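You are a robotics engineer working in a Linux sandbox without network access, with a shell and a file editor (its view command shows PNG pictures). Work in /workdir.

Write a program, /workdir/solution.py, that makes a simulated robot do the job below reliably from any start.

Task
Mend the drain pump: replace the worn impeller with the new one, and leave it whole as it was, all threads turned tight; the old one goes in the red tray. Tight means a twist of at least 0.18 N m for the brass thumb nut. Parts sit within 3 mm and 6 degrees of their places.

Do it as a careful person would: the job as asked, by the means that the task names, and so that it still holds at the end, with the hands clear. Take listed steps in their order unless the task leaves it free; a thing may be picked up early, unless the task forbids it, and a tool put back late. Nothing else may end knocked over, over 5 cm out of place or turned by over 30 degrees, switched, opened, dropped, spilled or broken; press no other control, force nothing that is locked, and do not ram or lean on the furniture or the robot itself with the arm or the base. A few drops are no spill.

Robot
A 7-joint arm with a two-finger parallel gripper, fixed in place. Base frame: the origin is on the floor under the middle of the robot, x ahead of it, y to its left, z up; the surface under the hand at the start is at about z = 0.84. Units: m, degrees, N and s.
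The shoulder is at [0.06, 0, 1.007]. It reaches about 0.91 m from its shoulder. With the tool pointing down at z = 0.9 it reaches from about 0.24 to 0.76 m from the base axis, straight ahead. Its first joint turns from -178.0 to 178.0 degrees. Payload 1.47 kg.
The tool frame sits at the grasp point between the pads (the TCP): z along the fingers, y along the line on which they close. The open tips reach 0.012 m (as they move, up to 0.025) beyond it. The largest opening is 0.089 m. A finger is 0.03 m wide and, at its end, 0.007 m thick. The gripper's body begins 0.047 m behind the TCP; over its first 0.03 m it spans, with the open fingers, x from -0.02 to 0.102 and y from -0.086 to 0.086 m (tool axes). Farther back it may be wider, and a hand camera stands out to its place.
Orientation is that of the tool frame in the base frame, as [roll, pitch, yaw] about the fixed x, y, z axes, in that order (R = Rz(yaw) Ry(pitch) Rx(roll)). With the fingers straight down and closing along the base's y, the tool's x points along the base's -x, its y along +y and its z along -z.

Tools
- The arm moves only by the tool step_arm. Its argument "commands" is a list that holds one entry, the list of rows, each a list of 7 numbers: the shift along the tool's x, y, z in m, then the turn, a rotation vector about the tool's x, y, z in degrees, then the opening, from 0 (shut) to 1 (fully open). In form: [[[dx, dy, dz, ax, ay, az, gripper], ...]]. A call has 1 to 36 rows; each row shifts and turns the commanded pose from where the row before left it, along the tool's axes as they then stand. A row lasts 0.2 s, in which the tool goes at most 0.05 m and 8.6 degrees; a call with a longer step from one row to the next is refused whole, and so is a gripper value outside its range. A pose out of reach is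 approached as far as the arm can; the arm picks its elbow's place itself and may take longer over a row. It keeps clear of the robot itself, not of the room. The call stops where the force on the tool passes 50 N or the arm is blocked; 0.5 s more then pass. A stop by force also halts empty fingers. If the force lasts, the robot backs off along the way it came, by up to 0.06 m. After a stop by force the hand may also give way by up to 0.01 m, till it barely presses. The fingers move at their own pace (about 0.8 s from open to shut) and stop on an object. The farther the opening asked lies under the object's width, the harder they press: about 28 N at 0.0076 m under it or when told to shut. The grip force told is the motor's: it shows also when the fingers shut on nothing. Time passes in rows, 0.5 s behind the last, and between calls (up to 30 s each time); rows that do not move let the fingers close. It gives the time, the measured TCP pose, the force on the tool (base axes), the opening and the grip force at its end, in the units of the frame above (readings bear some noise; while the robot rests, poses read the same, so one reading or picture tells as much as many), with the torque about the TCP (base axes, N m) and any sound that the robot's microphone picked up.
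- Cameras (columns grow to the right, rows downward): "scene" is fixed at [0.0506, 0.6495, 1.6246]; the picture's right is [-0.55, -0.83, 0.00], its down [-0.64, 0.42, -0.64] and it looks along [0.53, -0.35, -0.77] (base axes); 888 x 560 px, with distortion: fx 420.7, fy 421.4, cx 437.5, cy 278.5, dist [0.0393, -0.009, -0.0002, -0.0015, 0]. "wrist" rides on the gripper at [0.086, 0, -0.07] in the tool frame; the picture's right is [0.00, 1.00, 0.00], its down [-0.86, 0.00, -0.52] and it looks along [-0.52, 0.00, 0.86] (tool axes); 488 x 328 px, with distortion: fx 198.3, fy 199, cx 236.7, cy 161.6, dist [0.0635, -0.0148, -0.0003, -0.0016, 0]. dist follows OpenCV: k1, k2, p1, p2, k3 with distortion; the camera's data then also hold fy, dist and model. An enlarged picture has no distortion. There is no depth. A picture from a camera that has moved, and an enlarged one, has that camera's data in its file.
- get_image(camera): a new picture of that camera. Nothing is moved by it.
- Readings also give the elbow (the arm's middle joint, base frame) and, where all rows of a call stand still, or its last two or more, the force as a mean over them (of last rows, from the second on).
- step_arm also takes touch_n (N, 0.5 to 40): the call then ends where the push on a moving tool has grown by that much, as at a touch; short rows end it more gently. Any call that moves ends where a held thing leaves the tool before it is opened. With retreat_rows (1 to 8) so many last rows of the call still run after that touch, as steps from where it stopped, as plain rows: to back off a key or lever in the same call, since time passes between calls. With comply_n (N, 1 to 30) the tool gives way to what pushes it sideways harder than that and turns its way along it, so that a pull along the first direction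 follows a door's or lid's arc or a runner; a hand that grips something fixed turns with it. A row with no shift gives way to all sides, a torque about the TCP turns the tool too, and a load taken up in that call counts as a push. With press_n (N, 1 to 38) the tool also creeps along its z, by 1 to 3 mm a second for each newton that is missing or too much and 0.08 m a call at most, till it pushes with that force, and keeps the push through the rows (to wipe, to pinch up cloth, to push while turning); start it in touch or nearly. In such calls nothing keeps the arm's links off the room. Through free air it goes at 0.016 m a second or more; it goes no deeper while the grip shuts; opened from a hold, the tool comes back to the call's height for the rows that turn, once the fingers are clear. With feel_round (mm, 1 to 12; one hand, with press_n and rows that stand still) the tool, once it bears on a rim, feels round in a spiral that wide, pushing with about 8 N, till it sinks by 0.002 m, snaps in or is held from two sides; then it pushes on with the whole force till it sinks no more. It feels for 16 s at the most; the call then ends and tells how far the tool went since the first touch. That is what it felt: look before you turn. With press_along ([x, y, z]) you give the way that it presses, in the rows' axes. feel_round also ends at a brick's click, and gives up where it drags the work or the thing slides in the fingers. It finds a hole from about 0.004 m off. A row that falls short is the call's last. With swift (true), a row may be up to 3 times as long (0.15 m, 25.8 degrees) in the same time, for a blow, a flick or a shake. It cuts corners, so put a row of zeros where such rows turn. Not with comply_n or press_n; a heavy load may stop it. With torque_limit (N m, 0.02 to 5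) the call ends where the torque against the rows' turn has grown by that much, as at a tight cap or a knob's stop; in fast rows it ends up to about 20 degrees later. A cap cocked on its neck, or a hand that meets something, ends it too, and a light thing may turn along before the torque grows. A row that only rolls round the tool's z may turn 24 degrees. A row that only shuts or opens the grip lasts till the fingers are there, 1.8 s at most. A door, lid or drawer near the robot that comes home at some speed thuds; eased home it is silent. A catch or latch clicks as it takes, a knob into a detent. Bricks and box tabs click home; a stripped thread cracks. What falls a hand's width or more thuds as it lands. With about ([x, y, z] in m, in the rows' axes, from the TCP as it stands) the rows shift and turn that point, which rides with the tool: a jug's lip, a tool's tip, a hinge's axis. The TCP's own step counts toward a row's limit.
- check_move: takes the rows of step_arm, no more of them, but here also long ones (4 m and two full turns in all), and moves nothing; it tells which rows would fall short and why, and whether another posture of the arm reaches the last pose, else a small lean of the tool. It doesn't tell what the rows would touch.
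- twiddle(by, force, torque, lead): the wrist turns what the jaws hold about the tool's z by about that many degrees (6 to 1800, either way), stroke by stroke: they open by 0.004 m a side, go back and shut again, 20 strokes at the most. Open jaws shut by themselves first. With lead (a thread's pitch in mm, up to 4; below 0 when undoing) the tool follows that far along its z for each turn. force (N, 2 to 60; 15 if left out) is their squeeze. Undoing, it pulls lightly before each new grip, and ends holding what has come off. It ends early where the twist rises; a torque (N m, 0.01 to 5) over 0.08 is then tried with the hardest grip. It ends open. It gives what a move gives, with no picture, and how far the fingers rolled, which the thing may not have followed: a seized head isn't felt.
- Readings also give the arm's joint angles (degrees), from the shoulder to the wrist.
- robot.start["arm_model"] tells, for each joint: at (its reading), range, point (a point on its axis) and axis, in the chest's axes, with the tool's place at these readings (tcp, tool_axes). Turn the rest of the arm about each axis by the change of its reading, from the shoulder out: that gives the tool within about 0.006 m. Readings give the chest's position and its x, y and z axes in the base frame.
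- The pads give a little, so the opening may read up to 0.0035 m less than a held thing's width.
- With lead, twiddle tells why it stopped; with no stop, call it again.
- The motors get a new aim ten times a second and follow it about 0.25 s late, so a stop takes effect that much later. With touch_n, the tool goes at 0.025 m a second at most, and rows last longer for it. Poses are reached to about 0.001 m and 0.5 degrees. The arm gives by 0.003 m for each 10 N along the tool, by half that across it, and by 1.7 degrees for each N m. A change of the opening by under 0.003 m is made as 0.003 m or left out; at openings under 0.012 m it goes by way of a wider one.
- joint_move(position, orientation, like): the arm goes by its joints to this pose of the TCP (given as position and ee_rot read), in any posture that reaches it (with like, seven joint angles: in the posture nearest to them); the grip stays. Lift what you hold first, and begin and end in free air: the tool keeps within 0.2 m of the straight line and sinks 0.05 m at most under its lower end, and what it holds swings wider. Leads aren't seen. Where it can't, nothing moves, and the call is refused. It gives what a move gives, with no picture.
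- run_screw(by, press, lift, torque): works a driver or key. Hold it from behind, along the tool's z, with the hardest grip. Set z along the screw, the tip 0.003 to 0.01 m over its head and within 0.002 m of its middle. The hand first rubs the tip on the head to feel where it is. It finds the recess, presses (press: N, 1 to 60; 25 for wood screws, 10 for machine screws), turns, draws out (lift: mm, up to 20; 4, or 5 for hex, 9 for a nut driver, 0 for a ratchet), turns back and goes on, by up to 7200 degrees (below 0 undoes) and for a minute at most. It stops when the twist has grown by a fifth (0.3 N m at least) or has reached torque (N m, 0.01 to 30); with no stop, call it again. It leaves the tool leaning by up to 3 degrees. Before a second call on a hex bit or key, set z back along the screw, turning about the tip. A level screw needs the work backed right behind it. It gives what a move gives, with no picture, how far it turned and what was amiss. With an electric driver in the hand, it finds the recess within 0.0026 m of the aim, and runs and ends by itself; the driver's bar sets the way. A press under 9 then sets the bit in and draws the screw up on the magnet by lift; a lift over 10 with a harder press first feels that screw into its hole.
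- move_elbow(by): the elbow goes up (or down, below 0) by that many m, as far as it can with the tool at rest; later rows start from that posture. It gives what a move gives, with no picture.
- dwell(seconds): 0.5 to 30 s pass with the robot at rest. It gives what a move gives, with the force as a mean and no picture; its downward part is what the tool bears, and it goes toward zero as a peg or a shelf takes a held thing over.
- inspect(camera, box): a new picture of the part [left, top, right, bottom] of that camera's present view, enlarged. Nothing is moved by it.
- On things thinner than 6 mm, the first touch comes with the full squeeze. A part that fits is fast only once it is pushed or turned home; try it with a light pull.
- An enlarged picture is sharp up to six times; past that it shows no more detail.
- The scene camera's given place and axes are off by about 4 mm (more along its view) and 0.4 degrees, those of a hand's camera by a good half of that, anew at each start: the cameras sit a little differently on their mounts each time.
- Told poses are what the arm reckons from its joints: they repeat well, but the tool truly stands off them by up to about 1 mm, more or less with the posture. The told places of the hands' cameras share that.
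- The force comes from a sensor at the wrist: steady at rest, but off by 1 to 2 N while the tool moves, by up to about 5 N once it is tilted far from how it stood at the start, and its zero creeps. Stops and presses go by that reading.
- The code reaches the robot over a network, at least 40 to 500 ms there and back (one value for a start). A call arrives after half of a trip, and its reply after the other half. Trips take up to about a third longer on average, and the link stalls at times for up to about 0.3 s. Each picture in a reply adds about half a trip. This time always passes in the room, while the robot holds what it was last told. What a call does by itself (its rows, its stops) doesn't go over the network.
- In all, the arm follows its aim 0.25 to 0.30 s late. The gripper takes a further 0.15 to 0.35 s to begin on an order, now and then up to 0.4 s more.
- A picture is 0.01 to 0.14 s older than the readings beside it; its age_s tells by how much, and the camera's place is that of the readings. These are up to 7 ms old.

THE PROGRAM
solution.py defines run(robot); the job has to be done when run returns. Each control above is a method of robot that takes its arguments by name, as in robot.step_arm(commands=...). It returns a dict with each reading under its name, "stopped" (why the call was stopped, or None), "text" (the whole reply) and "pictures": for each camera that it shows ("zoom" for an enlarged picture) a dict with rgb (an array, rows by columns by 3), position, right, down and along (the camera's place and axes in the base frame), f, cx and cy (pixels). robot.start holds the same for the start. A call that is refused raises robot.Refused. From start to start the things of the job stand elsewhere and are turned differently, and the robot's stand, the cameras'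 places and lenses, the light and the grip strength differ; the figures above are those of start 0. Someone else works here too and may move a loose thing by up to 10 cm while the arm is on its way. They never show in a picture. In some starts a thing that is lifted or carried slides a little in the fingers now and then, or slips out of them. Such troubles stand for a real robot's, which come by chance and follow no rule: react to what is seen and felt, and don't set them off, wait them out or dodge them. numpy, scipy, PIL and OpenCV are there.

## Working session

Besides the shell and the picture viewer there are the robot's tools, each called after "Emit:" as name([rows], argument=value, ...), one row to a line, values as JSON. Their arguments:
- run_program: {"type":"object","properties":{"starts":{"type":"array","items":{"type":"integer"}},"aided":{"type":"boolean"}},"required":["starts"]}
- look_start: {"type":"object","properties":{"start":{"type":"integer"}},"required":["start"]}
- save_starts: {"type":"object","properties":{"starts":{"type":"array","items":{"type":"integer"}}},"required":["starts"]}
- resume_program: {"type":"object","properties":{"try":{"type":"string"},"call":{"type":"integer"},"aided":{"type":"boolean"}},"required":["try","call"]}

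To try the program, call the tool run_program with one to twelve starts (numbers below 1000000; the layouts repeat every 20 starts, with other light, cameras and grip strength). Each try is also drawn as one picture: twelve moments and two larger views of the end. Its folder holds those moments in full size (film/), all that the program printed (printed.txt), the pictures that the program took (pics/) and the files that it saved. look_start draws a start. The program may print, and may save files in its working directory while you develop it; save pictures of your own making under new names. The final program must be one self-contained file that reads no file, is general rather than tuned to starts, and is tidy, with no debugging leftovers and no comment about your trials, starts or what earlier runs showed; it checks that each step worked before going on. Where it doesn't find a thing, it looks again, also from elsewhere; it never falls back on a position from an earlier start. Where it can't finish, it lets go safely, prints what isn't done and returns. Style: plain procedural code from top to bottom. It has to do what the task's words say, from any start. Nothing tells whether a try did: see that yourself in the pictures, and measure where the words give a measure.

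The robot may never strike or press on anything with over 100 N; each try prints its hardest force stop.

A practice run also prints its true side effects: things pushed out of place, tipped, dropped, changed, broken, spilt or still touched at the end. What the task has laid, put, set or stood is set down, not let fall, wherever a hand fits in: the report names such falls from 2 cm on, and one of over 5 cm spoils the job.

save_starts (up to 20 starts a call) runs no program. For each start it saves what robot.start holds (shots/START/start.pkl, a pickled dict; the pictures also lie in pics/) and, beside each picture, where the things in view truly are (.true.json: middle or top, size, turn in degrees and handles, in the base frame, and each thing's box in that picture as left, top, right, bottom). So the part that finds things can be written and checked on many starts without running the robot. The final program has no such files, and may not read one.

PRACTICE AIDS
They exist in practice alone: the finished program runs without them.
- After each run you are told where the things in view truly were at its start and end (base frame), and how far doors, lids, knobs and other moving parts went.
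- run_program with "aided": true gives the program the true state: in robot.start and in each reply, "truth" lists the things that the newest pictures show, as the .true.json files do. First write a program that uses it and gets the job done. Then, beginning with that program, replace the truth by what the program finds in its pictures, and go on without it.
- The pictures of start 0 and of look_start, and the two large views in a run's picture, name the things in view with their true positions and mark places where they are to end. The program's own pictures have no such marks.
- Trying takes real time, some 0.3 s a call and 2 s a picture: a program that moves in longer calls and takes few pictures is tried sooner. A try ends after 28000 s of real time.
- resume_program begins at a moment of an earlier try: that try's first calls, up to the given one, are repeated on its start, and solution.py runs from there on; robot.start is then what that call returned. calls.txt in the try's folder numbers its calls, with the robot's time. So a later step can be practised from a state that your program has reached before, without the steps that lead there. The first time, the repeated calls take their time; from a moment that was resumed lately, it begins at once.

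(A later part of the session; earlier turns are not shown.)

Emit:
run_program(starts=[300,301,302,303,304,305,306,307,308,309])

```text
start 300: the program ran to its end; ended at 1451 s after 776 calls; force stops 0; side effects: none; picture: runs/031_start300/film.png
truly, at the start (base frame, m): new impeller middle [0.56, 0.37, 0.852], turned -70.0 degrees; red pump gasket middle [0.58, 0.17, 0.921], turned -90.0 degrees; grey pump chamber middle [0.58, 0.167, 0.937], turned -90.0 degrees; cream wear plate middle [0.58, 0.17, 0.954], turned -90.0 degrees; blue pump cover middle [0.58, 0.17, 0.97], turned -90.0 degrees; brass thumb nut middle [0.58, 0.218, 0.973], turned -90.0 degrees; brass thumb nut middle [0.58, 0.122, 0.973], turned -90.0 degrees; pump scrap top [0.543, -0.033, 0.844], turned -70.0 degrees; drain pump motor middle [0.58, 0.17, 0.905], turned -90.0 degrees; green spares tray middle [0.56, 0.37, 0.847], turned -90.0 degrees
truly, at the end (base frame, m): red pump gasket middle [0.579, 0.169, 0.921], turned -91.0 degrees; grey pump chamber middle [0.58, 0.167, 0.937], turned -90.0 degrees; cream wear plate middle [0.579, 0.169, 0.954], turned -90.0 degrees; blue pump cover middle [0.58, 0.169, 0.97], turned -90.0 degrees; yellow shaft cap middle [0.579, 0.169, 0.944], turned -134.0 degrees; brass thumb nut middle [0.579, 0.217, 0.973], turned 38.0 degrees; brass thumb nut middle [0.579, 0.121, 0.973], turned 48.0 degrees; worn impeller middle [0.543, -0.032, 0.852], turned -71.0 degrees; pump scrap top [0.543, -0.033, 0.844], turned -70.0 degrees; drain pump motor middle [0.579, 0.169, 0.905], turned -90.0 degrees; red tray middle [0.543, -0.033, 0.852], turned -70.0 degrees; green spares tray middle [0.56, 0.37, 0.847], turned -90.0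 degrees; drain pump leaflet middle [0.905, 0.072, 0.973], turned -90.0 degrees; spray bottle trigger middle [0.95, 0.333, 1.065], turned to -0.0 degrees (shut 0.0, open 20.0); stud press lever middle [0.756, 0.56, 1.162], turned to -0.0 degrees (shut 0.0, open 38.0); sponge middle [0.83, 0.35, 0.856]
truly, parts that move: spray bottle trigger turns from 0 (shut) to 20 (open) degrees: -0 at the start, -0 to -0 on the way, -0 at the end; stud press lever turns from 0 (shut) to 38 (open) degrees: -0 at the start, -0 to -0 on the way, -0 at the end; bag sealer arm turns from 0 (shut) to 24 (open) degrees: -0 at the start, -0 to -0 on the way, -0 at the end; stud press ram slides from 0 (shut) to 46 (open) mm: -0 at the start, -0 to -0 on the way, -0 at the end
The pump is mended.

start 301: the program ran to its end; ended at 1257 s after 744 calls; force stops 0; side effects: none; picture: runs/031_start301/film.png
truly, at the start (base frame, m): new impeller middle [0.51, 0.37, 0.852], turned -70.0 degrees; red pump gasket middle [0.53, 0.17, 0.921], turned -90.0 degrees; grey pump chamber middle [0.53, 0.167, 0.937], turned -90.0 degrees; cream wear plate middle [0.53, 0.17, 0.954], turned -90.0 degrees; blue pump cover middle [0.53, 0.17, 0.97], turned -90.0 degrees; brass thumb nut middle [0.53, 0.218, 0.973], turned -90.0 degrees; brass thumb nut middle [0.53, 0.122, 0.973], turned -90.0 degrees; pump scrap top [0.526, -0.025, 0.844], turned -99.0 degrees; drain pump motor middle [0.53, 0.17, 0.905], turned -90.0 degrees; green spares tray middle [0.51, 0.37, 0.847], turned -90.0 degrees; stud press lever middle [0.706, 0.56, 1.162], turned to -0.0 degrees (shut 0.0, open 38.0)
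truly, at the end (base frame, m): red pump gasket middle [0.53, 0.17, 0.921], turned -90.0 degrees; grey pump chamber middle [0.53, 0.167, 0.937], turned -90.0 degrees; cream wear plate middle [0.53, 0.169, 0.954], turned -90.0 degrees; blue pump cover middle [0.53, 0.17, 0.97], turned -90.0 degrees; yellow shaft cap middle [0.53, 0.17, 0.944], turned -120.0 degrees; brass thumb nut middle [0.53, 0.218, 0.973], turned 22.0 degrees; brass thumb nut middle [0.53, 0.122, 0.973], turned 43.0 degrees; worn impeller middle [0.527, -0.025, 0.852], turned 81.0 degrees; pump scrap top [0.526, -0.025, 0.844], turned -99.0 degrees; drain pump motor middle [0.53, 0.17, 0.905], turned -90.0 degrees; red tray middle [0.526, -0.025, 0.852], turned -99.0 degrees; green spares tray middle [0.51, 0.37, 0.847], turned -90.0 degrees; drain pump leaflet middle [0.855, 0.072, 0.973], turned -90.0 degrees; spray bottle trigger middle [0.9, 0.333, 1.065], turned to -0.0 degrees (shut 0.0, open 20.0); stud press lever middle [0.706, 0.56, 1.162], turned to -0.0 degrees (shut 0.0, open 38.0); sponge middle [0.78, 0.35, 0.856]
truly, parts that move: stud press lever turns from 0 (shut) to 38 (open) degrees: -0 at the start, -0 to -0 on the way, -0 at the end; spray bottle trigger turns from 0 (shut) to 20 (open) degrees: -0 at the start, -0 to -0 on the way, -0 at the end; bag sealer arm turns from 0 (shut) to 24 (open) degrees: -0 at the start, -0 to -0 on the way, -0 at the end; stud press ram slides from 0 (shut) to 46 (open) mm: -0 at the start, -0 to -0 on the way, -0 at the end
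Trouble: the chamber is not where it was.
The pump is mended.

start 302: the program ran to its end; ended at 1067 s after 715 calls; force stops 0; side effects: none; picture: runs/031_start302/film.png
truly, at the start (base frame, m): new impeller middle [0.56, 0.32, 0.852], turned -70.0 degrees; red pump gasket middle [0.58, 0.12, 0.921], turned -90.0 degrees; grey pump chamber middle [0.58, 0.117, 0.937], turned -90.0 degrees; cream wear plate middle [0.58, 0.12, 0.954], turned -90.0 degrees; blue pump cover middle [0.58, 0.12, 0.97], turned -90.0 degrees; brass thumb nut middle [0.58, 0.168, 0.973], turned -90.0 degrees; brass thumb nut middle [0.58, 0.072, 0.973], turned -90.0 degrees; pump scrap top [0.538, -0.091, 0.844], turned -90.0 degrees
truly, at the end (base frame, m): red pump gasket middle [0.578, 0.119, 0.921], turned -91.0 degrees; grey pump chamber middle [0.578, 0.116, 0.937], turned -90.0 degrees; cream wear plate middle [0.578, 0.119, 0.954], turned -91.0 degrees; blue pump cover middle [0.578, 0.119, 0.97], turned -90.0 degrees; yellow shaft cap middle [0.578, 0.118, 0.944], turned -120.0 degrees; brass thumb nut middle [0.578, 0.166, 0.973], turned 41.0 degrees; brass thumb nut middle [0.577, 0.07, 0.973], turned 40.0 degrees; worn impeller middle [0.537, -0.091, 0.852], turned -90.0 degrees; pump scrap top [0.538, -0.091, 0.844], turned -90.0 degrees; drain pump motor middle [0.578, 0.118, 0.905], turned -90.0 degrees; green spares tray middle [0.56, 0.32, 0.847], turned -90.0 degrees; red tray middle [0.538, -0.091, 0.852], turned -90.0 degrees; spray bottle trigger middle [0.95, 0.283, 1.065], turned to -0.0 degrees (shut 0.0, open 20.0); stud press lever middle [0.756, 0.51, 1.162], turned to -0.0 degrees (shut 0.0, open 38.0); drain pump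 leaflet middle [0.932, 0.02, 0.973], turned -90.0 degrees; sponge middle [0.83, 0.3, 0.856]
truly, parts that move: spray bottle trigger turns from 0 (shut) to 20 (open) degrees: -0 at the start, -0 to -0 on the way, -0 at the end; stud press lever turns from 0 (shut) to 38 (open) degrees: -0 at the start, -0 to -0 on the way, -0 at the end; bag sealer arm turns from 0 (shut) to 24 (open) degrees: -0 at the start, -0 to -0 on the way, -0 at the end; stud press ram slides from 0 (shut) to 46 (open) mm: -0 at the start, -0 to -0 on the way, -0 at the end
Trouble: the wear plate slipped out of the fingers.
The pump is mended.

start 303: the program ran to its end; ended at 1212 s after 794 calls; force stops 0; side effects: none; picture: runs/031_start303/film.png
truly, at the start (base frame, m): new impeller middle [0.56, 0.12, 0.852], turned -70.0 degrees; red pump gasket middle [0.58, -0.08, 0.921], turned -90.0 degrees; grey pump chamber middle [0.58, -0.082, 0.937], turned -90.0 degrees; cream wear plate middle [0.58, -0.08, 0.954], turned -90.0 degrees; blue pump cover middle [0.58, -0.08, 0.97], turned -90.0 degrees; brass thumb nut middle [0.58, -0.032, 0.973], turned -90.0 degrees; brass thumb nut middle [0.58, -0.128, 0.973], turned -90.0 degrees; pump scrap top [0.514, -0.285, 0.844], turned -71.0 degrees; red tray middle [0.514, -0.285, 0.852], turned -71.0 degrees; drain pump motor middle [0.58, -0.08, 0.905], turned -90.0 degrees
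truly, at the end (base frame, m): red pump gasket middle [0.579, -0.08, 0.921], turned -90.0 degrees; grey pump chamber middle [0.579, -0.083, 0.937], turned -90.0 degrees; cream wear plate middle [0.58, -0.08, 0.954], turned -90.0 degrees; blue pump cover middle [0.579, -0.08, 0.97], turned -90.0 degrees; brass thumb nut middle [0.58, -0.032, 0.973], turned 41.0 degrees; brass thumb nut middle [0.579, -0.128, 0.973], turned 30.0 degrees; worn impeller middle [0.514, -0.286, 0.852], turned -71.0 degrees; pump scrap top [0.514, -0.285, 0.844], turned -71.0 degrees; drain pump motor middle [0.579, -0.08, 0.905], turned -90.0 degrees; green spares tray middle [0.56, 0.12, 0.847], turned -90.0 degrees; red tray middle [0.514, -0.285, 0.852], turned -71.0 degrees; drain pump leaflet middle [0.905, -0.178, 0.973], turned -90.0 degrees; spray bottle trigger middle [0.95, 0.084, 1.065], turned to -0.0 degrees (shut 0.0, open 20.0); stud press lever middle [0.756, 0.31, 1.162], turned to -0.0 degrees (shut 0.0, open 38.0); sponge middle [0.83, 0.1, 0.856]; press stud middle [0.68, 0.22, 0.842], turned 90.0 degrees
truly, parts that move: spray bottle trigger turns from 0 (shut) to 20 (open) degrees: -0 at the start, -0 to -0 on the way, -0 at the end; stud press lever turns from 0 (shut) to 38 (open) degrees: -0 at the start, -0 to -0 on the way, -0 at the end; bag sealer arm turns from 0 (shut) to 24 (open) degrees: -0 at the start, -0 to -0 on the way, -0 at the end; stud press ram slides from 0 (shut) to 46 (open) mm: -0 at the start, -0 to -0 on the way, -0 at the end
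The pump is mended.

start 304: the program ran to its end; ended at 1134 s after 728 calls; force stops 0; side effects: none; picture: runs/031_start304/film.png
truly, at the start (base frame, m): new impeller middle [0.56, 0.37, 0.852], turned -70.0 degrees; red pump gasket middle [0.58, 0.17, 0.921], turned -90.0 degrees; grey pump chamber middle [0.58, 0.168, 0.937], turned -90.0 degrees; cream wear plate middle [0.58, 0.17, 0.954], turned -90.0 degrees; blue pump cover middle [0.58, 0.17, 0.97], turned -90.0 degrees; brass thumb nut middle [0.58, 0.218, 0.973], turned -90.0 degrees; brass thumb nut middle [0.58, 0.122, 0.973], turned -90.0 degrees; pump scrap top [0.57, -0.019, 0.844], turned -74.0 degrees; green spares tray middle [0.56, 0.37, 0.847], turned -90.0 degrees; drain pump motor middle [0.58, 0.17, 0.905], turned -90.0 degrees
truly, at the end (base frame, m): red pump gasket middle [0.58, 0.17, 0.921], turned -90.0 degrees; grey pump chamber middle [0.58, 0.167, 0.937], turned -90.0 degrees; cream wear plate middle [0.581, 0.171, 0.954], turned -90.0 degrees; blue pump cover middle [0.58, 0.169, 0.97], turned -90.0 degrees; yellow shaft cap middle [0.58, 0.17, 0.944], turned -119.0 degrees; brass thumb nut middle [0.58, 0.218, 0.973], turned 39.0 degrees; brass thumb nut middle [0.58, 0.122, 0.973], turned 38.0 degrees; worn impeller middle [0.571, -0.02, 0.852], turned -74.0 degrees; pump scrap top [0.57, -0.019, 0.844], turned -74.0 degrees; drain pump motor middle [0.58, 0.17, 0.905], turned -90.0 degrees; red tray middle [0.57, -0.019, 0.852], turned -74.0 degrees; green spares tray middle [0.56, 0.37, 0.847], turned -90.0 degrees; drain pump leaflet middle [0.905, 0.072, 0.973], turned -90.0 degrees; spray bottle trigger middle [0.95, 0.334, 1.065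], turned to -0.0 degrees (shut 0.0, open 20.0); sponge middle [0.83, 0.35, 0.856]; press stud middle [0.68, 0.47, 0.842], turned 90.0 degrees
truly, parts that move: spray bottle trigger turns from 0 (shut) to 20 (open) degrees: -0 at the start, -0 to -0 on the way, -0 at the end; stud press lever turns from 0 (shut) to 38 (open) degrees: -0 at the start, -0 to -0 on the way, -0 at the end; bag sealer arm turns from 0 (shut) to 24 (open) degrees: -0 at the start, -0 to -0 on the way, -0 at the end; stud press ram slides from 0 (shut) to 46 (open) mm: -0 at the start, -0 to -0 on the way, -0 at the end
The pump is mended.

start 305: the program ran to its end; ended at 1108 s after 744 calls; force stops 0; side effects: none; picture: runs/031_start305/film.png
truly, at the start (base frame, m): new impeller middle [0.622, -0.17, 0.852], turned -115.0 degrees; red pump gasket middle [0.495, -0.325, 0.921], turned -135.0 degrees; grey pump chamber middle [0.493, -0.327, 0.937], turned -135.0 degrees; cream wear plate middle [0.495, -0.325, 0.954], turned -135.0 degrees; blue pump cover middle [0.495, -0.325, 0.97], turned -135.0 degrees; brass thumb nut middle [0.529, -0.291, 0.973], turned -135.0 degrees; brass thumb nut middle [0.461, -0.359, 0.973], turned -135.0 degrees; pump scrap top [0.352, -0.442, 0.844], turned -135.0 degrees; red tray middle [0.352, -0.442, 0.852], turned -135.0 degrees; bag sealer arm middle [0.299, -0.804, 0.999], turned to -0.0 degrees (shut 0.0, open 24.0); laundry card middle [0.085, -0.665, 0.84], turned -135.0 degrees; drain pump motor middle [0.495, -0.325, 0.905], turned -135.0 degrees
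truly, at the end (base frame, m): red pump gasket middle [0.495, -0.325, 0.921], turned -135.0 degrees; grey pump chamber middle [0.493, -0.327, 0.937], turned -135.0 degrees; cream wear plate middle [0.495, -0.326, 0.954], turned -135.0 degrees; blue pump cover middle [0.495, -0.326, 0.97], turned -135.0 degrees; yellow shaft cap middle [0.495, -0.325, 0.944], turned -166.0 degrees; brass thumb nut middle [0.529, -0.292, 0.973], turned -8.0 degrees; brass thumb nut middle [0.461, -0.359, 0.973], turned -5.0 degrees; worn impeller middle [0.353, -0.44, 0.852], turned -135.0 degrees; pump scrap top [0.352, -0.442, 0.844], turned -135.0 degrees; drain pump motor middle [0.495, -0.325, 0.905], turned -135.0 degrees; red tray middle [0.352, -0.442, 0.852], turned -135.0 degrees; green spares tray middle [0.622, -0.17, 0.847], turned -135.0 degrees; drain pump leaflet middle [0.655, -0.624, 0.973], turned -135.0 degrees; stud press lever middle [0.895, -0.174, 1.162], turned to -0.0 degrees (shut 0.0, open 38.0); sponge middle [0.799, -0.375, 0.856]; press stud middle [0.778, -0.184, 0.842], turned 45.0 degrees
truly, parts that move: bag sealer arm turns from 0 (shut) to 24 (open) degrees: -0 at the start, -0 to -0 on the way, -0 at the end; stud press lever turns from 0 (shut) to 38 (open) degrees: -0 at the start, -0 to -0 on the way, -0 at the end; stud press ram slides from 0 (shut) to 46 (open) mm: -0 at the start, -0 to -0 on the way, -0 at the end
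The pump is mended.

start 306: the program ran to its end; ended at 1144 s after 764 calls; force stops 0; side effects: none; picture: runs/031_start306/film.png
truly, at the start (base frame, m): new impeller middle [0.51, 0.47, 0.852], turned -70.0 degrees; red pump gasket middle [0.53, 0.27, 0.921], turned -90.0 degrees; grey pump chamber middle [0.53, 0.267, 0.937], turned -90.0 degrees; cream wear plate middle [0.53, 0.27, 0.954], turned -90.0 degrees; blue pump cover middle [0.53, 0.27, 0.97], turned -90.0 degrees; brass thumb nut middle [0.53, 0.318, 0.973], turned -90.0 degrees; brass thumb nut middle [0.53, 0.222, 0.973], turned -90.0 degrees; pump scrap top [0.533, 0.082, 0.844], turned -90.0 degrees
truly, at the end (base frame, m): red pump gasket middle [0.528, 0.268, 0.921], turned -90.0 degrees; grey pump chamber middle [0.528, 0.267, 0.937], turned -90.0 degrees; cream wear plate middle [0.528, 0.268, 0.954], turned -91.0 degrees; blue pump cover middle [0.528, 0.268, 0.97], turned -91.0 degrees; brass thumb nut middle [0.529, 0.316, 0.973], turned 41.0 degrees; brass thumb nut middle [0.528, 0.22, 0.973], turned 41.0 degrees; worn impeller middle [0.533, 0.081, 0.852], turned 90.0 degrees; pump scrap top [0.533, 0.082, 0.844], turned -90.0 degrees; drain pump motor middle [0.528, 0.268, 0.905], turned -90.0 degrees; red tray middle [0.533, 0.082, 0.852], turned -90.0 degrees; green spares tray middle [0.51, 0.47, 0.847], turned -90.0 degrees; drain pump leaflet middle [0.855, 0.172, 0.973], turned -90.0 degrees; sponge middle [0.78, 0.45, 0.856]; press stud middle [0.63, 0.57, 0.842], turned 90.0 degrees
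truly, parts that move: bag sealer arm turns from 0 (shut) to 24 (open) degrees: -0 at the start, -0 to -0 on the way, -0 at the end
Trouble: the cover is not where it was.
The pump is mended.

start 307: the program ran to its end; ended at 1030 s after 722 calls; force stops 0; side effects: none; picture: runs/031_start307/film.png
truly, at the start (base frame, m): new impeller middle [0.56, 0.42, 0.852], turned -70.0 degrees; red pump gasket middle [0.58, 0.22, 0.921], turned -90.0 degrees; grey pump chamber middle [0.58, 0.218, 0.937], turned -90.0 degrees; cream wear plate middle [0.58, 0.22, 0.954], turned -90.0 degrees; blue pump cover middle [0.58, 0.22, 0.97], turned -90.0 degrees; brass thumb nut middle [0.58, 0.268, 0.973], turned -90.0 degrees; brass thumb nut middle [0.58, 0.172, 0.973], turned -90.0 degrees; pump scrap top [0.551, 0.007, 0.844], turned -104.0 degrees; red tray middle [0.551, 0.007, 0.852], turned -104.0 degrees; drain pump motor middle [0.58, 0.22, 0.905], turned -90.0 degrees
truly, at the end (base frame, m): red pump gasket middle [0.579, 0.219, 0.921], turned -90.0 degrees; grey pump chamber middle [0.579, 0.216, 0.937], turned -90.0 degrees; cream wear plate middle [0.578, 0.218, 0.954], turned -90.0 degrees; blue pump cover middle [0.579, 0.218, 0.97], turned -90.0 degrees; yellow shaft cap middle [0.578, 0.219, 0.944], turned -120.0 degrees; brass thumb nut middle [0.579, 0.267, 0.973], turned 25.0 degrees; brass thumb nut middle [0.578, 0.171, 0.973], turned 38.0 degrees; worn impeller middle [0.551, 0.007, 0.852], turned 76.0 degrees; pump scrap top [0.551, 0.007, 0.844], turned -104.0 degrees; drain pump motor middle [0.578, 0.219, 0.905], turned -90.0 degrees; green spares tray middle [0.56, 0.42, 0.847], turned -90.0 degrees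; red tray middle [0.551, 0.007, 0.852], turned -104.0 degrees; drain pump leaflet middle [0.912, 0.125, 0.973], turned -91.0 degrees; sponge middle [0.83, 0.4, 0.856]; press stud middle [0.68, 0.52, 0.842], turned 90.0 degrees
truly, parts that move: bag sealer arm turns from 0 (shut) to 24 (open) degrees: -0 at the start, -0 to -0 on the way, -0 at the end; stud press ram slides from 0 (shut) to 46 (open) mm: -0 at the start, -0 to -0 on the way, -0 at the end
The pump is mended.

start 308: the program ran to its end; ended at 1374 s after 746 calls; force stops 0; side effects: none; picture: runs/031_start308/film.png
truly, at the start (base frame, m): new impeller middle [0.51, 0.47, 0.852], turned -70.0 degrees; red pump gasket middle [0.53, 0.27, 0.921], turned -90.0 degrees; grey pump chamber middle [0.53, 0.268, 0.937], turned -90.0 degrees; cream wear plate middle [0.53, 0.27, 0.954], turned -90.0 degrees; blue pump cover middle [0.53, 0.27, 0.97], turned -90.0 degrees; brass thumb nut middle [0.53, 0.318, 0.973], turned -90.0 degrees; brass thumb nut middle [0.53, 0.222, 0.973], turned -90.0 degrees; pump scrap top [0.457, 0.067, 0.844], turned -78.0 degrees; green spares tray middle [0.51, 0.47, 0.847], turned -90.0 degrees
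truly, at the end (base frame, m): red pump gasket middle [0.53, 0.271, 0.921], turned -88.0 degrees; grey pump chamber middle [0.531, 0.268, 0.937], turned -88.0 degrees; cream wear plate middle [0.531, 0.271, 0.954], turned -88.0 degrees; blue pump cover middle [0.531, 0.271, 0.97], turned -88.0 degrees; yellow shaft cap middle [0.53, 0.27, 0.944], turned -118.0 degrees; brass thumb nut middle [0.529, 0.318, 0.973], turned 41.0 degrees; brass thumb nut middle [0.532, 0.222, 0.973], turned 53.0 degrees; worn impeller middle [0.458, 0.068, 0.852], turned -78.0 degrees; pump scrap top [0.457, 0.067, 0.844], turned -78.0 degrees; drain pump motor middle [0.53, 0.27, 0.905], turned -88.0 degrees; green spares tray middle [0.51, 0.47, 0.847], turned -90.0 degrees; red tray middle [0.457, 0.067, 0.852], turned -78.0 degrees; drain pump leaflet middle [0.855, 0.172, 0.973], turned -90.0 degrees; spray bottle trigger middle [0.9, 0.434, 1.065], turned to -0.0 degrees (shut 0.0, open 20.0); sponge middle [0.78, 0.45, 0.856]; press stud middle [0.63, 0.57, 0.842], turned 90.0 degrees
truly, parts that move: spray bottle trigger turns from 0 (shut) to 20 (open) degrees: -0 at the start, -0 to -0 on the way, -0 at the end; bag sealer arm turns from 0 (shut) to 24 (open) degrees: -0 at the start, -0 to -0 on the way, -0 at the end; stud press ram slides from 0 (shut) to 46 (open) mm: -0 at the start, -0 to -0 on the way, -0 at the end
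The pump is mended.

start 309: the program ran to its end; ended at 1174 s after 764 calls; force stops 0; side effects: none; picture: runs/031_start309/film.png
truly, at the start (base frame, m): new impeller middle [0.61, 0.37, 0.852], turned -70.0 degrees; red pump gasket middle [0.63, 0.17, 0.921], turned -90.0 degrees; grey pump chamber middle [0.63, 0.168, 0.937], turned -90.0 degrees; cream wear plate middle [0.63, 0.17, 0.954], turned -90.0 degrees; blue pump cover middle [0.63, 0.17, 0.97], turned -90.0 degrees; brass thumb nut middle [0.63, 0.218, 0.973], turned -90.0 degrees; brass thumb nut middle [0.63, 0.122, 0.973], turned -90.0 degrees; pump scrap top [0.627, -0.027, 0.844], turned -78.0 degrees; drain pump motor middle [0.63, 0.17, 0.905], turned -90.0 degrees; green spares tray middle [0.61, 0.37, 0.847], turned -90.0 degrees
truly, at the end (base frame, m): new impeller middle [0.63, 0.171, 0.929], turned -90.0 degrees; red pump gasket middle [0.63, 0.17, 0.921], turned -90.0 degrees; grey pump chamber middle [0.629, 0.167, 0.937], turned -90.0 degrees; cream wear plate middle [0.629, 0.17, 0.954], turned -90.0 degrees; blue pump cover middle [0.629, 0.17, 0.97], turned -90.0 degrees; yellow shaft cap middle [0.63, 0.17, 0.944], turned -120.0 degrees; brass thumb nut middle [0.63, 0.218, 0.973], turned 31.0 degrees; brass thumb nut middle [0.63, 0.122, 0.973], turned 41.0 degrees; worn impeller middle [0.627, -0.028, 0.852], turned -79.0 degrees; pump scrap top [0.627, -0.027, 0.844], turned -78.0 degrees; drain pump motor middle [0.63, 0.17, 0.905], turned -90.0 degrees; red tray middle [0.627, -0.027, 0.852], turned -78.0 degrees; green spares tray middle [0.61, 0.37, 0.847], turned -90.0 degrees; drain pump leaflet middle [0.93, 0.076, 0.973],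 turned -89.0 degrees; spray bottle trigger middle [1.0, 0.334, 1.065], turned to -0.0 degrees (shut 0.0, open 20.0); sponge middle [0.88, 0.35, 0.856]
truly, parts that move: spray bottle trigger turns from 0 (shut) to 20 (open) degrees: -0 at the start, -0 to -0 on the way, -0 at the end; stud press lever turns from 0 (shut) to 38 (open) degrees: -0 at the start, -0 to -0 on the way, -0 at the end; bag sealer arm turns from 0 (shut) to 24 (open) degrees: -0 at the start, -0 to -0 on the way, -0 at the end; stud press ram slides from 0 (shut) to 46 (open) mm: -0 at the start, -0 to -0 on the way, -0 at the end
The pump is mended.
```

```bash
cd /workdir && cmp solution.py dev/final_031.py && echo "solution.py is the final build"
```

```text
solution.py is the final build
```

Emit:
run_program(starts=[310,311,312,313,314,315,316,317,318,319])

```text
start 310: the program ran to its end; ended at 1355 s after 728 calls; force stops 0; side effects: none; picture: runs/032_start310/film.png
truly, at the start (base frame, m): new impeller middle [0.61, 0.32, 0.852], turned -70.0 degrees; red pump gasket middle [0.63, 0.12, 0.921], turned -90.0 degrees; grey pump chamber middle [0.63, 0.118, 0.937], turned -90.0 degrees; cream wear plate middle [0.63, 0.12, 0.954], turned -90.0 degrees; blue pump cover middle [0.63, 0.12, 0.97], turned -90.0 degrees; brass thumb nut middle [0.63, 0.168, 0.973], turned -90.0 degrees; brass thumb nut middle [0.63, 0.072, 0.973], turned -90.0 degrees; pump scrap top [0.616, -0.071, 0.844], turned -99.0 degrees
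truly, at the end (base frame, m): new impeller middle [0.63, 0.121, 0.929], turned -90.0 degrees; red pump gasket middle [0.629, 0.121, 0.921], turned -90.0 degrees; grey pump chamber middle [0.629, 0.118, 0.937], turned -90.0 degrees; cream wear plate middle [0.629, 0.121, 0.954], turned -90.0 degrees; blue pump cover middle [0.629, 0.121, 0.97], turned -90.0 degrees; yellow shaft cap middle [0.629, 0.12, 0.944], turned -119.0 degrees; brass thumb nut middle [0.629, 0.168, 0.973], turned 38.0 degrees; brass thumb nut middle [0.629, 0.072, 0.973], turned 45.0 degrees; worn impeller middle [0.616, -0.071, 0.852], turned 80.0 degrees; pump scrap top [0.616, -0.071, 0.844], turned -99.0 degrees; drain pump motor middle [0.629, 0.12, 0.905], turned -90.0 degrees; red tray middle [0.616, -0.071, 0.852], turned -99.0 degrees; green spares tray middle [0.61, 0.32, 0.847], turned -90.0 degrees; drain pump leaflet middle [0.955, 0.022, 0.973], turned -90.0 degrees; spray bottle trigger middle [1.0, 0.284, 1.065], turned to -0.0 degrees (shut 0.0, open 20.0); stud press lever middle [0.806, 0.51, 1.162], turned to -0.0 degrees (shut 0.0, open 38.0)
truly, parts that move: spray bottle trigger turns from 0 (shut) to 20 (open) degrees: -0 at the start, -0 to -0 on the way, -0 at the end; stud press lever turns from 0 (shut) to 38 (open) degrees: -0 at the start, -0 to -0 on the way, -0 at the end; bag sealer arm turns from 0 (shut) to 24 (open) degrees: -0 at the start, -0 to -0 on the way, -0 at the end; stud press ram slides from 0 (shut) to 46 (open) mm: -0 at the start, -0 to -0 on the way, -0 at the end
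Trouble: the chamber is not where it was.
The pump is mended.

start 311: the program ran to its end; ended at 1444 s after 769 calls; force stops 0; side effects: none; picture: runs/032_start311/film.png
truly, at the start (base frame, m): new impeller middle [0.51, 0.37, 0.852], turned -70.0 degrees; red pump gasket middle [0.53, 0.17, 0.921], turned -90.0 degrees; grey pump chamber middle [0.53, 0.168, 0.937], turned -90.0 degrees; cream wear plate middle [0.53, 0.17, 0.954], turned -90.0 degrees; blue pump cover middle [0.53, 0.17, 0.97], turned -90.0 degrees; brass thumb nut middle [0.53, 0.218, 0.973], turned -90.0 degrees; brass thumb nut middle [0.53, 0.122, 0.973], turned -90.0 degrees; pump scrap top [0.519, -0.02, 0.844], turned -61.0 degrees; green spares tray middle [0.51, 0.37, 0.847], turned -90.0 degrees; drain pump motor middle [0.53, 0.17, 0.905], turned -90.0 degrees; stud press lever middle [0.706, 0.56, 1.162], turned to -0.0 degrees (shut 0.0, open 38.0); press stud middle [0.63, 0.47, 0.842], turned 90.0 degrees; press stud middle [0.63, 0.505, 0.842], turned 90.0 degrees
truly, at the end (base frame, m): red pump gasket middle [0.527, 0.17, 0.921], turned -90.0 degrees; grey pump chamber middle [0.528, 0.167, 0.937], turned -90.0 degrees; cream wear plate middle [0.528, 0.169, 0.954], turned -90.0 degrees; blue pump cover middle [0.528, 0.169, 0.97], turned -90.0 degrees; yellow shaft cap middle [0.528, 0.169, 0.944], turned -135.0 degrees; brass thumb nut middle [0.528, 0.217, 0.973], turned 42.0 degrees; brass thumb nut middle [0.528, 0.121, 0.973], turned 43.0 degrees; worn impeller middle [0.52, -0.021, 0.852], turned -61.0 degrees; pump scrap top [0.519, -0.02, 0.844], turned -61.0 degrees; drain pump motor middle [0.528, 0.169, 0.905], turned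 -90.0 degrees; red tray middle [0.519, -0.02, 0.852], turned -61.0 degrees; green spares tray middle [0.51, 0.37, 0.847], turned -90.0 degrees; spray bottle trigger middle [0.9, 0.334, 1.065], turned to -0.0 degrees (shut 0.0, open 20.0); stud press lever middle [0.706, 0.56, 1.162], turned to -0.0 degrees (shut 0.0, open 38.0); drain pump leaflet middle [0.883, 0.07, 0.973], turned -90.0 degrees; sponge middle [0.78, 0.35, 0.856]
truly, parts that move: stud press lever turns from 0 (shut) to 38 (open) degrees: -0 at the start, -0 to -0 on the way, -0 at the end; spray bottle trigger turns from 0 (shut) to 20 (open) degrees: -0 at the start, -0 to -0 on the way, -0 at the end; bag sealer arm turns from 0 (shut) to 24 (open) degrees: -0 at the start, -0 to -0 on the way, -0 at the end; stud press ram slides from 0 (shut) to 46 (open) mm: -0 at the start, -0 to -0 on the way, -0 at the end
The pump is mended.

start 312: the program ran to its end; ended at 1247 s after 745 calls; force stops 0; side effects: none; picture: runs/032_start312/film.png
truly, at the start (base frame, m): new impeller middle [0.61, 0.32, 0.852], turned -70.0 degrees; red pump gasket middle [0.63, 0.12, 0.921], turned -90.0 degrees; grey pump chamber middle [0.63, 0.118, 0.937], turned -90.0 degrees; cream wear plate middle [0.63, 0.12, 0.954], turned -90.0 degrees; blue pump cover middle [0.63, 0.12, 0.97], turned -90.0 degrees; brass thumb nut middle [0.63, 0.168, 0.973], turned -90.0 degrees; brass thumb nut middle [0.63, 0.072, 0.973], turned -90.0 degrees; pump scrap top [0.616, -0.061, 0.844], turned -88.0 degrees; green spares tray middle [0.61, 0.32, 0.847], turned -90.0 degrees; drain pump motor middle [0.63, 0.12, 0.905], turned -90.0 degrees; stud press lever middle [0.806, 0.51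, 1.162], turned to -0.0 degrees (shut 0.0, open 38.0); press stud middle [0.73, 0.42, 0.842], turned 90.0 degrees
truly, at the end (base frame, m): red pump gasket middle [0.628, 0.12, 0.921], turned -90.0 degrees; grey pump chamber middle [0.629, 0.116, 0.937], turned -90.0 degrees; cream wear plate middle [0.629, 0.12, 0.954], turned -90.0 degrees; blue pump cover middle [0.629, 0.119, 0.97], turned -90.0 degrees; yellow shaft cap middle [0.628, 0.12, 0.944], turned -119.0 degrees; brass thumb nut middle [0.628, 0.168, 0.973], turned 45.0 degrees; brass thumb nut middle [0.628, 0.072, 0.973], turned 48.0 degrees; worn impeller middle [0.616, -0.063, 0.852], turned -88.0 degrees; pump scrap top [0.616, -0.061, 0.844], turned -88.0 degrees; drain pump motor middle [0.628, 0.12, 0.905], turned -90.0 degrees; red tray middle [0.616, -0.061, 0.852], turned -88.0 degrees; green spares tray middle [0.61, 0.32, 0.847], turned -90.0 degrees; drain pump leaflet middle [0.943, 0.025, 0.973], turned -90.0 degrees; spray bottle trigger middle [1.0, 0.284, 1.065], turned to -0.0 degrees (shut 0.0, open 20.0); stud press lever middle [0.806, 0.51, 1.162], turned to -0.0 degrees (shut 0.0, open 38.0); sponge middle [0.88, 0.3, 0.856]
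truly, parts that move: stud press lever turns from 0 (shut) to 38 (open) degrees: -0 at the start, -0 to -0 on the way, -0 at the end; spray bottle trigger turns from 0 (shut) to 20 (open) degrees: -0 at the start, -0 to -0 on the way, -0 at the end; bag sealer arm turns from 0 (shut) to 24 (open) degrees: -0 at the start, -0 to -0 on the way, -0 at the end; stud press ram slides from 0 (shut) to 46 (open) mm: -0 at the start, -0 to -0 on the way, -0 at the end
Trouble: the chamber is not where it was.
The pump is mended.

start 313: the program ran to its end; ended at 1077 s after 751 calls; force stops 0; side effects: none; picture: runs/032_start313/film.png
truly, at the start (base frame, m): new impeller middle [0.61, 0.27, 0.852], turned -70.0 degrees; red pump gasket middle [0.63, 0.07, 0.921], turned -90.0 degrees; grey pump chamber middle [0.63, 0.068, 0.937], turned -90.0 degrees; cream wear plate middle [0.63, 0.07, 0.954], turned -90.0 degrees; blue pump cover middle [0.63, 0.07, 0.97], turned -90.0 degrees; brass thumb nut middle [0.63, 0.118, 0.973], turned -90.0 degrees; brass thumb nut middle [0.63, 0.022, 0.973], turned -90.0 degrees; pump scrap top [0.622, -0.125, 0.844], turned -81.0 degrees
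truly, at the end (base frame, m): red pump gasket middle [0.63, 0.07, 0.921], turned -90.0 degrees; grey pump chamber middle [0.63, 0.067, 0.937], turned -90.0 degrees; cream wear plate middle [0.63, 0.07, 0.954], turned -90.0 degrees; blue pump cover middle [0.63, 0.07, 0.97], turned -90.0 degrees; yellow shaft cap middle [0.63, 0.07, 0.944], turned -120.0 degrees; brass thumb nut middle [0.63, 0.118, 0.973], turned 31.0 degrees; brass thumb nut middle [0.63, 0.022, 0.973], turned 45.0 degrees; worn impeller middle [0.623, -0.125, 0.852], turned -81.0 degrees; pump scrap top [0.622, -0.125, 0.844], turned -81.0 degrees; drain pump motor middle [0.63, 0.07, 0.905], turned -90.0 degrees; red tray middle [0.622, -0.125, 0.852], turned -81.0 degrees; green spares tray middle [0.61, 0.27, 0.847], turned -90.0 degrees; drain pump leaflet middle [0.955, -0.028, 0.973], turned -90.0 degrees; spray bottle trigger middle [1.0, 0.234, 1.065], turned to -0.0 degrees (shut 0.0, open 20.0); stud press lever middle [0.806, 0.46, 1.162], turned to -0.0 degrees (shut 0.0, open 38.0); sponge middle [0.88, 0.25, 0.856]
truly, parts that move: spray bottle trigger turns from 0 (shut) to 20 (open) degrees: -0 at the start, -0 to -0 on the way, -0 at the end; stud press lever turns from 0 (shut) to 38 (open) degrees: -0 at the start, -0 to -0 on the way, -0 at the end; bag sealer arm turns from 0 (shut) to 24 (open) degrees: -0 at the start, -0 to -0 on the way, -0 at the end; stud press ram slides from 0 (shut) to 46 (open) mm: -0 at the start, -0 to -0 on the way, -0 at the end
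Trouble: the wear plate slipped out of the fingers.
The pump is mended.

start 314: the program ran to its end; ended at 1173 s after 722 calls; force stops 0; side effects: none; picture: runs/032_start314/film.png
truly, at the start (base frame, m): new impeller middle [0.51, 0.37, 0.852], turned -70.0 degrees; red pump gasket middle [0.53, 0.17, 0.921], turned -90.0 degrees; grey pump chamber middle [0.53, 0.168, 0.937], turned -90.0 degrees; cream wear plate middle [0.53, 0.17, 0.954], turned -90.0 degrees; blue pump cover middle [0.53, 0.17, 0.97], turned -90.0 degrees; brass thumb nut middle [0.53, 0.218, 0.973], turned -90.0 degrees; brass thumb nut middle [0.53, 0.122, 0.973], turned -90.0 degrees; pump scrap top [0.485, -0.033, 0.844], turned -78.0 degrees; green spares tray middle [0.51, 0.37, 0.847], turned -90.0 degrees
truly, at the end (base frame, m): red pump gasket middle [0.529, 0.169, 0.921], turned -90.0 degrees; grey pump chamber middle [0.53, 0.167, 0.937], turned -90.0 degrees; cream wear plate middle [0.529, 0.169, 0.954], turned -90.0 degrees; blue pump cover middle [0.529, 0.169, 0.97], turned -90.0 degrees; yellow shaft cap middle [0.529, 0.17, 0.944], turned -120.0 degrees; brass thumb nut middle [0.529, 0.218, 0.973], turned 40.0 degrees; brass thumb nut middle [0.529, 0.122, 0.973], turned 41.0 degrees; worn impeller middle [0.486, -0.032, 0.852], turned -78.0 degrees; pump scrap top [0.485, -0.033, 0.844], turned -78.0 degrees; drain pump motor middle [0.529, 0.17, 0.905], turned -90.0 degrees; green spares tray middle [0.51, 0.37, 0.847], turned -90.0 degrees; red tray middle [0.485, -0.033, 0.852], turned -78.0 degrees; drain pump leaflet middle [0.855, 0.072, 0.973], turned -90.0 degrees; sponge middle [0.78, 0.35, 0.856]; press stud middle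 [0.63, 0.47, 0.842], turned 90.0 degrees
truly, parts that move: stud press ram slides from 0 (shut) to 46 (open) mm: -0 at the start, -0 to -0 on the way, -0 at the end
The pump is mended.

start 315: the program ran to its end; ended at 1216 s after 740 calls; force stops 1, the hardest at 50 N; side effects: none; picture: runs/032_start315/film.png
truly, at the start (base frame, m): new impeller middle [0.61, 0.32, 0.852], turned -70.0 degrees; red pump gasket middle [0.63, 0.12, 0.921], turned -90.0 degrees; grey pump chamber middle [0.63, 0.118, 0.937], turned -90.0 degrees; cream wear plate middle [0.63, 0.12, 0.954], turned -90.0 degrees; blue pump cover middle [0.63, 0.12, 0.97], turned -90.0 degrees; brass thumb nut middle [0.63, 0.168, 0.973], turned -90.0 degrees; brass thumb nut middle [0.63, 0.072, 0.973], turned -90.0 degrees; pump scrap top [0.624, -0.078, 0.844], turned -86.0 degrees
truly, at the end (base frame, m): new impeller middle [0.628, 0.12, 0.929], turned -90.0 degrees; red pump gasket middle [0.627, 0.119, 0.921], turned -90.0 degrees; grey pump chamber middle [0.628, 0.117, 0.937], turned -90.0 degrees; cream wear plate middle [0.628, 0.12, 0.954], turned -90.0 degrees; blue pump cover middle [0.628, 0.12, 0.97], turned -90.0 degrees; yellow shaft cap middle [0.628, 0.119, 0.944], turned -121.0 degrees; brass thumb nut middle [0.628, 0.167, 0.973], turned 33.0 degrees; brass thumb nut middle [0.628, 0.071, 0.973], turned 35.0 degrees; worn impeller middle [0.623, -0.08, 0.852], turned -86.0 degrees; pump scrap top [0.624, -0.078, 0.844], turned -86.0 degrees; drain pump motor middle [0.628, 0.119, 0.905], turned -90.0 degrees; red tray middle [0.624, -0.078, 0.852], turned -86.0 degrees; green spares tray middle [0.61, 0.32, 0.847], turned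 -90.0 degrees; drain pump leaflet middle [0.955, 0.022, 0.973], turned -90.0 degrees; sponge middle [0.88, 0.3, 0.856]
truly, parts that move: bag sealer arm turns from 0 (shut) to 24 (open) degrees: -0 at the start, -0 to -0 on the way, -0 at the end
The pump is mended.

start 316: the program ran to its end; ended at 1366 s after 832 calls; force stops 0; side effects: none; picture: runs/032_start316/film.png
truly, at the start (base frame, m): new impeller middle [0.56, 0.42, 0.852], turned -70.0 degrees; red pump gasket middle [0.58, 0.22, 0.921], turned -90.0 degrees; grey pump chamber middle [0.58, 0.218, 0.937], turned -90.0 degrees; cream wear plate middle [0.58, 0.22, 0.954], turned -90.0 degrees; blue pump cover middle [0.58, 0.22, 0.97], turned -90.0 degrees; brass thumb nut middle [0.58, 0.268, 0.973], turned -90.0 degrees; brass thumb nut middle [0.58, 0.172, 0.973], turned -90.0 degrees; pump scrap top [0.535, 0.012, 0.844], turned -99.0 degrees; drain pump motor middle [0.58, 0.22, 0.905], turned -90.0 degrees; red tray middle [0.535, 0.012, 0.852], turned -99.0 degrees
truly, at the end (base frame, m): red pump gasket middle [0.58, 0.22, 0.921], turned -90.0 degrees; grey pump chamber middle [0.58, 0.217, 0.937], turned -90.0 degrees; cream wear plate middle [0.581, 0.22, 0.954], turned -90.0 degrees; blue pump cover middle [0.58, 0.22, 0.97], turned -90.0 degrees; yellow shaft cap middle [0.58, 0.22, 0.944], turned -36.0 degrees; brass thumb nut middle [0.58, 0.268, 0.973], turned 37.0 degrees; brass thumb nut middle [0.58, 0.172, 0.973], turned 40.0 degrees; worn impeller middle [0.535, 0.012, 0.852], turned 81.0 degrees; pump scrap top [0.535, 0.012, 0.844], turned -99.0 degrees; drain pump motor middle [0.58, 0.22, 0.905], turned -90.0 degrees; green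 spares tray middle [0.56, 0.42, 0.847], turned -90.0 degrees; red tray middle [0.535, 0.012, 0.852], turned -99.0 degrees; drain pump leaflet middle [0.905, 0.122, 0.973], turned -90.0 degrees; spray bottle trigger middle [0.95, 0.384, 1.065], turned to -0.0 degrees (shut 0.0, open 20.0); stud press lever middle [0.756, 0.61, 1.162], turned to -0.0 degrees (shut 0.0, open 38.0); sponge middle [0.83, 0.4, 0.856]
truly, parts that move: spray bottle trigger turns from 0 (shut) to 20 (open) degrees: -0 at the start, -0 to -0 on the way, -0 at the end; stud press lever turns from 0 (shut) to 38 (open) degrees: -0 at the start, -0 to -0 on the way, -0 at the end; bag sealer arm turns from 0 (shut) to 24 (open) degrees: -0 at the start, -0 to -0 on the way, -0 at the end; stud press ram slides from 0 (shut) to 46 (open) mm: -0 at the start, -0 to -0 on the way, -0 at the end
Trouble: the cap slipped out of the fingers.
Trouble: the fingers do not get round the cap.
The pump is mended.

start 317: the program ran to its end; ended at 1286 s after 729 calls; force stops 0; side effects: none; picture: runs/032_start317/film.png
truly, at the start (base frame, m): new impeller middle [0.51, 0.42, 0.852], turned -70.0 degrees; red pump gasket middle [0.53, 0.22, 0.921], turned -90.0 degrees; grey pump chamber middle [0.53, 0.218, 0.937], turned -90.0 degrees; cream wear plate middle [0.53, 0.22, 0.954], turned -90.0 degrees; blue pump cover middle [0.53, 0.22, 0.97], turned -90.0 degrees; brass thumb nut middle [0.53, 0.268, 0.973], turned -90.0 degrees; brass thumb nut middle [0.53, 0.172, 0.973], turned -90.0 degrees; pump scrap top [0.524, 0.023, 0.844], turned -76.0 degrees; drain pump motor middle [0.53, 0.22, 0.905], turned -90.0 degrees; red tray middle [0.524, 0.023, 0.852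], turned -76.0 degrees; green spares tray middle [0.51, 0.42, 0.847], turned -90.0 degrees
truly, at the end (base frame, m): red pump gasket middle [0.53, 0.22, 0.921], turned -90.0 degrees; grey pump chamber middle [0.53, 0.217, 0.937], turned -91.0 degrees; cream wear plate middle [0.53, 0.22, 0.954], turned -91.0 degrees; blue pump cover middle [0.53, 0.22, 0.97], turned -91.0 degrees; yellow shaft cap middle [0.53, 0.22, 0.944], turned -120.0 degrees; brass thumb nut middle [0.53, 0.268, 0.973], turned 25.0 degrees; brass thumb nut middle [0.529, 0.172, 0.973], turned 59.0 degrees; worn impeller middle [0.525, 0.024, 0.852], turned -76.0 degrees; pump scrap top [0.524, 0.023, 0.844], turned -76.0 degrees; drain pump motor middle [0.53, 0.22, 0.905], turned -90.0 degrees; red tray middle [0.524, 0.023, 0.852], turned -76.0 degrees; green spares tray middle [0.51, 0.42, 0.847], turned -90.0 degrees; drain pump leaflet middle [0.855, 0.122, 0.973], turned -90.0 degrees; spray bottle trigger middle [0.9, 0.384, 1.065], turned to -0.0 degrees (shut 0.0, open 20.0); stud press lever middle [0.706, 0.61, 1.162], turned to -0.0 degrees (shut 0.0, open 38.0); sponge middle [0.78, 0.4, 0.856]
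truly, parts that move: spray bottle trigger turns from 0 (shut) to 20 (open) degrees: -0 at the start, -0 to -0 on the way, -0 at the end; stud press lever turns from 0 (shut) to 38 (open) degrees: -0 at the start, -0 to -0 on the way, -0 at the end; bag sealer arm turns from 0 (shut) to 24 (open) degrees: -0 at the start, -0 to -0 on the way, -0 at the end; stud press ram slides from 0 (shut) to 46 (open) mm: -0 at the start, -0 to -0 on the way, -0 at the end
Trouble: the chamber is not where it was.
The pump is mended.

start 318: the program ran to its end; ended at 1236 s after 741 calls; force stops 0; side effects: none; picture: runs/032_start318/film.png
truly, at the start (base frame, m): new impeller middle [0.56, 0.12, 0.852], turned -70.0 degrees; red pump gasket middle [0.58, -0.08, 0.921], turned -90.0 degrees; grey pump chamber middle [0.58, -0.082, 0.937], turned -90.0 degrees; cream wear plate middle [0.58, -0.08, 0.954], turned -90.0 degrees; blue pump cover middle [0.58, -0.08, 0.97], turned -90.0 degrees; brass thumb nut middle [0.58, -0.032, 0.973], turned -90.0 degrees; brass thumb nut middle [0.58, -0.128, 0.973], turned -90.0 degrees; pump scrap top [0.516, -0.288, 0.844], turned -103.0 degrees; stud press lever middle [0.756, 0.31, 1.162], turned to -0.0 degrees (shut 0.0, open 38.0); green spares tray middle [0.56, 0.12, 0.847], turned -90.0 degrees
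truly, at the end (base frame, m): red pump gasket middle [0.58, -0.08, 0.921], turned -90.0 degrees; grey pump chamber middle [0.58, -0.083, 0.937], turned -90.0 degrees; cream wear plate middle [0.58, -0.08, 0.954], turned -90.0 degrees; blue pump cover middle [0.58, -0.08, 0.97], turned -90.0 degrees; yellow shaft cap middle [0.58, -0.08, 0.944], turned -120.0 degrees; brass thumb nut middle [0.58, -0.032, 0.973], turned 38.0 degrees; brass thumb nut middle [0.58, -0.128, 0.973], turned 45.0 degrees; worn impeller middle [0.516, -0.29, 0.852], turned 77.0 degrees; pump scrap top [0.516, -0.288, 0.844], turned -103.0 degrees; drain pump motor middle [0.58, -0.08, 0.905], turned -90.0 degrees; green spares tray middle [0.56, 0.12, 0.847], turned -90.0 degrees; red tray middle [0.516, -0.288, 0.852], turned -103.0 degrees; drain pump leaflet middle [0.905, -0.175, 0.973], turned -89.0 degrees; spray bottle trigger middle [0.95, 0.084, 1.065], turned to -0.0 degrees (shut 0.0, open 20.0); sponge middle [0.83, 0.1, 0.856]; press stud middle [0.68, 0.22, 0.842], turned 90.0 degrees
truly, parts that move: stud press lever turns from 0 (shut) to 38 (open) degrees: -0 at the start, -0 to -0 on the way, -0 at the end; spray bottle trigger turns from 0 (shut) to 20 (open) degrees: -0 at the start, -0 to -0 on the way, -0 at the end; bag sealer arm turns from 0 (shut) to 24 (open) degrees: -0 at the start, -0 to -0 on the way, -0 at the end; stud press ram slides from 0 (shut) to 46 (open) mm: -0 at the start, -0 to -0 on the way, -0 at the end
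Trouble: the right nut slipped out of the fingers.
The pump is mended.

start 319: the program ran to its end; ended at 1030 s after 737 calls; force stops 0; side effects: none; picture: runs/032_start319/film.png
truly, at the start (base frame, m): new impeller middle [0.56, 0.12, 0.852], turned -70.0 degrees; red pump gasket middle [0.58, -0.08, 0.921], turned -90.0 degrees; grey pump chamber middle [0.58, -0.082, 0.937], turned -90.0 degrees; cream wear plate middle [0.58, -0.08, 0.954], turned -90.0 degrees; blue pump cover middle [0.58, -0.08, 0.97], turned -90.0 degrees; brass thumb nut middle [0.58, -0.032, 0.973], turned -90.0 degrees; brass thumb nut middle [0.58, -0.128, 0.973], turned -90.0 degrees; pump scrap top [0.541, -0.291, 0.844], turned -88.0 degrees; stud press lever middle [0.756, 0.31, 1.162], turned to -0.0 degrees (shut 0.0, open 38.0); green spares tray middle [0.56, 0.12, 0.847], turned -90.0 degrees; press stud middle [0.68, 0.255, 0.842], turned 90.0 degrees; press stud middle [0.68, 0.29, 0.842], turned 90.0 degrees; press stud middle [0.68, 0.22, 0.842], turned 90.0 degrees; press stud middle [0.68, 0.325, 0.842], turned 90.0 degrees; stud press ram middle [0.805, 0.31, 0.986], slid to -0.0 (shut 0.0, open 0.046)
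truly, at the end (base frame, m): red pump gasket middle [0.576, -0.079, 0.921], turned -90.0 degrees; grey pump chamber middle [0.576, -0.082, 0.937], turned -90.0 degrees; cream wear plate middle [0.577, -0.079, 0.954], turned -90.0 degrees; blue pump cover middle [0.577, -0.079, 0.97], turned -90.0 degrees; yellow shaft cap middle [0.577, -0.079, 0.944], turned -120.0 degrees; brass thumb nut middle [0.577, -0.031, 0.973], turned 35.0 degrees; brass thumb nut middle [0.577, -0.127, 0.973], turned 27.0 degrees; worn impeller middle [0.541, -0.292, 0.852], turned -87.0 degrees; pump scrap top [0.541, -0.291, 0.844], turned -88.0 degrees; drain pump motor middle [0.577, -0.079, 0.905], turned -90.0 degrees; green spares tray middle [0.56, 0.12, 0.847], turned -90.0 degrees; red tray middle [0.541, -0.291, 0.852], turned -88.0 degrees; drain pump leaflet middle [0.905, -0.178, 0.973], turned -90.0 degrees; spray bottle trigger middle [0.95, 0.084, 1.065], turned to -0.0 degrees (shut 0.0, open 20.0); sponge middle [0.83, 0.1, 0.856]; press stud middle [0.68, 0.22, 0.842], turned 90.0 degrees
truly, parts that move: stud press lever turns from 0 (shut) to 38 (open) degrees: -0 at the start, -0 to -0 on the way, -0 at the end; stud press ram slides from 0 (shut) to 46 (open) mm: -0 at the start, -0 to -0 on the way, -0 at the end; spray bottle trigger turns from 0 (shut) to 20 (open) degrees: -0 at the start, -0 to -0 on the way, -0 at the end; bag sealer arm turns from 0 (shut) to 24 (open) degrees: -0 at the start, -0 to -0 on the way, -0 at the end
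The pump is mended.
```

```bash
cd /workdir && cmp solution.py dev/final_031.py && cmp solution.py runs/032_start319/solution.py && echo "solution.py is the file that was run"; grep -viE "s (step_arm|inspect)$" runs/032_start315/calls.txt | head; grep -H Trouble runs/03[12]_*/printed.txt
```

```text
solution.py is the file that was run
1 0.2 s get_image
2 5.4 s joint_move
runs/031_start301/printed.txt:Trouble: the chamber is not where it was.
runs/031_start302/printed.txt:Trouble: the wear plate slipped out of the fingers.
runs/031_start306/printed.txt:Trouble: the cover is not where it was.
runs/032_start310/printed.txt:Trouble: the chamber is not where it was.
runs/032_start312/printed.txt:Trouble: the chamber is not where it was.
runs/032_start313/printed.txt:Trouble: the wear plate slipped out of the fingers.
runs/032_start316/printed.txt:Trouble: the cap slipped out of the fingers.
runs/032_start316/printed.txt:Trouble: the fingers do not get round the cap.
runs/032_start317/printed.txt:Trouble: the chamber is not where it was.
runs/032_start318/printed.txt:Trouble: the right nut slipped out of the fingers.
```

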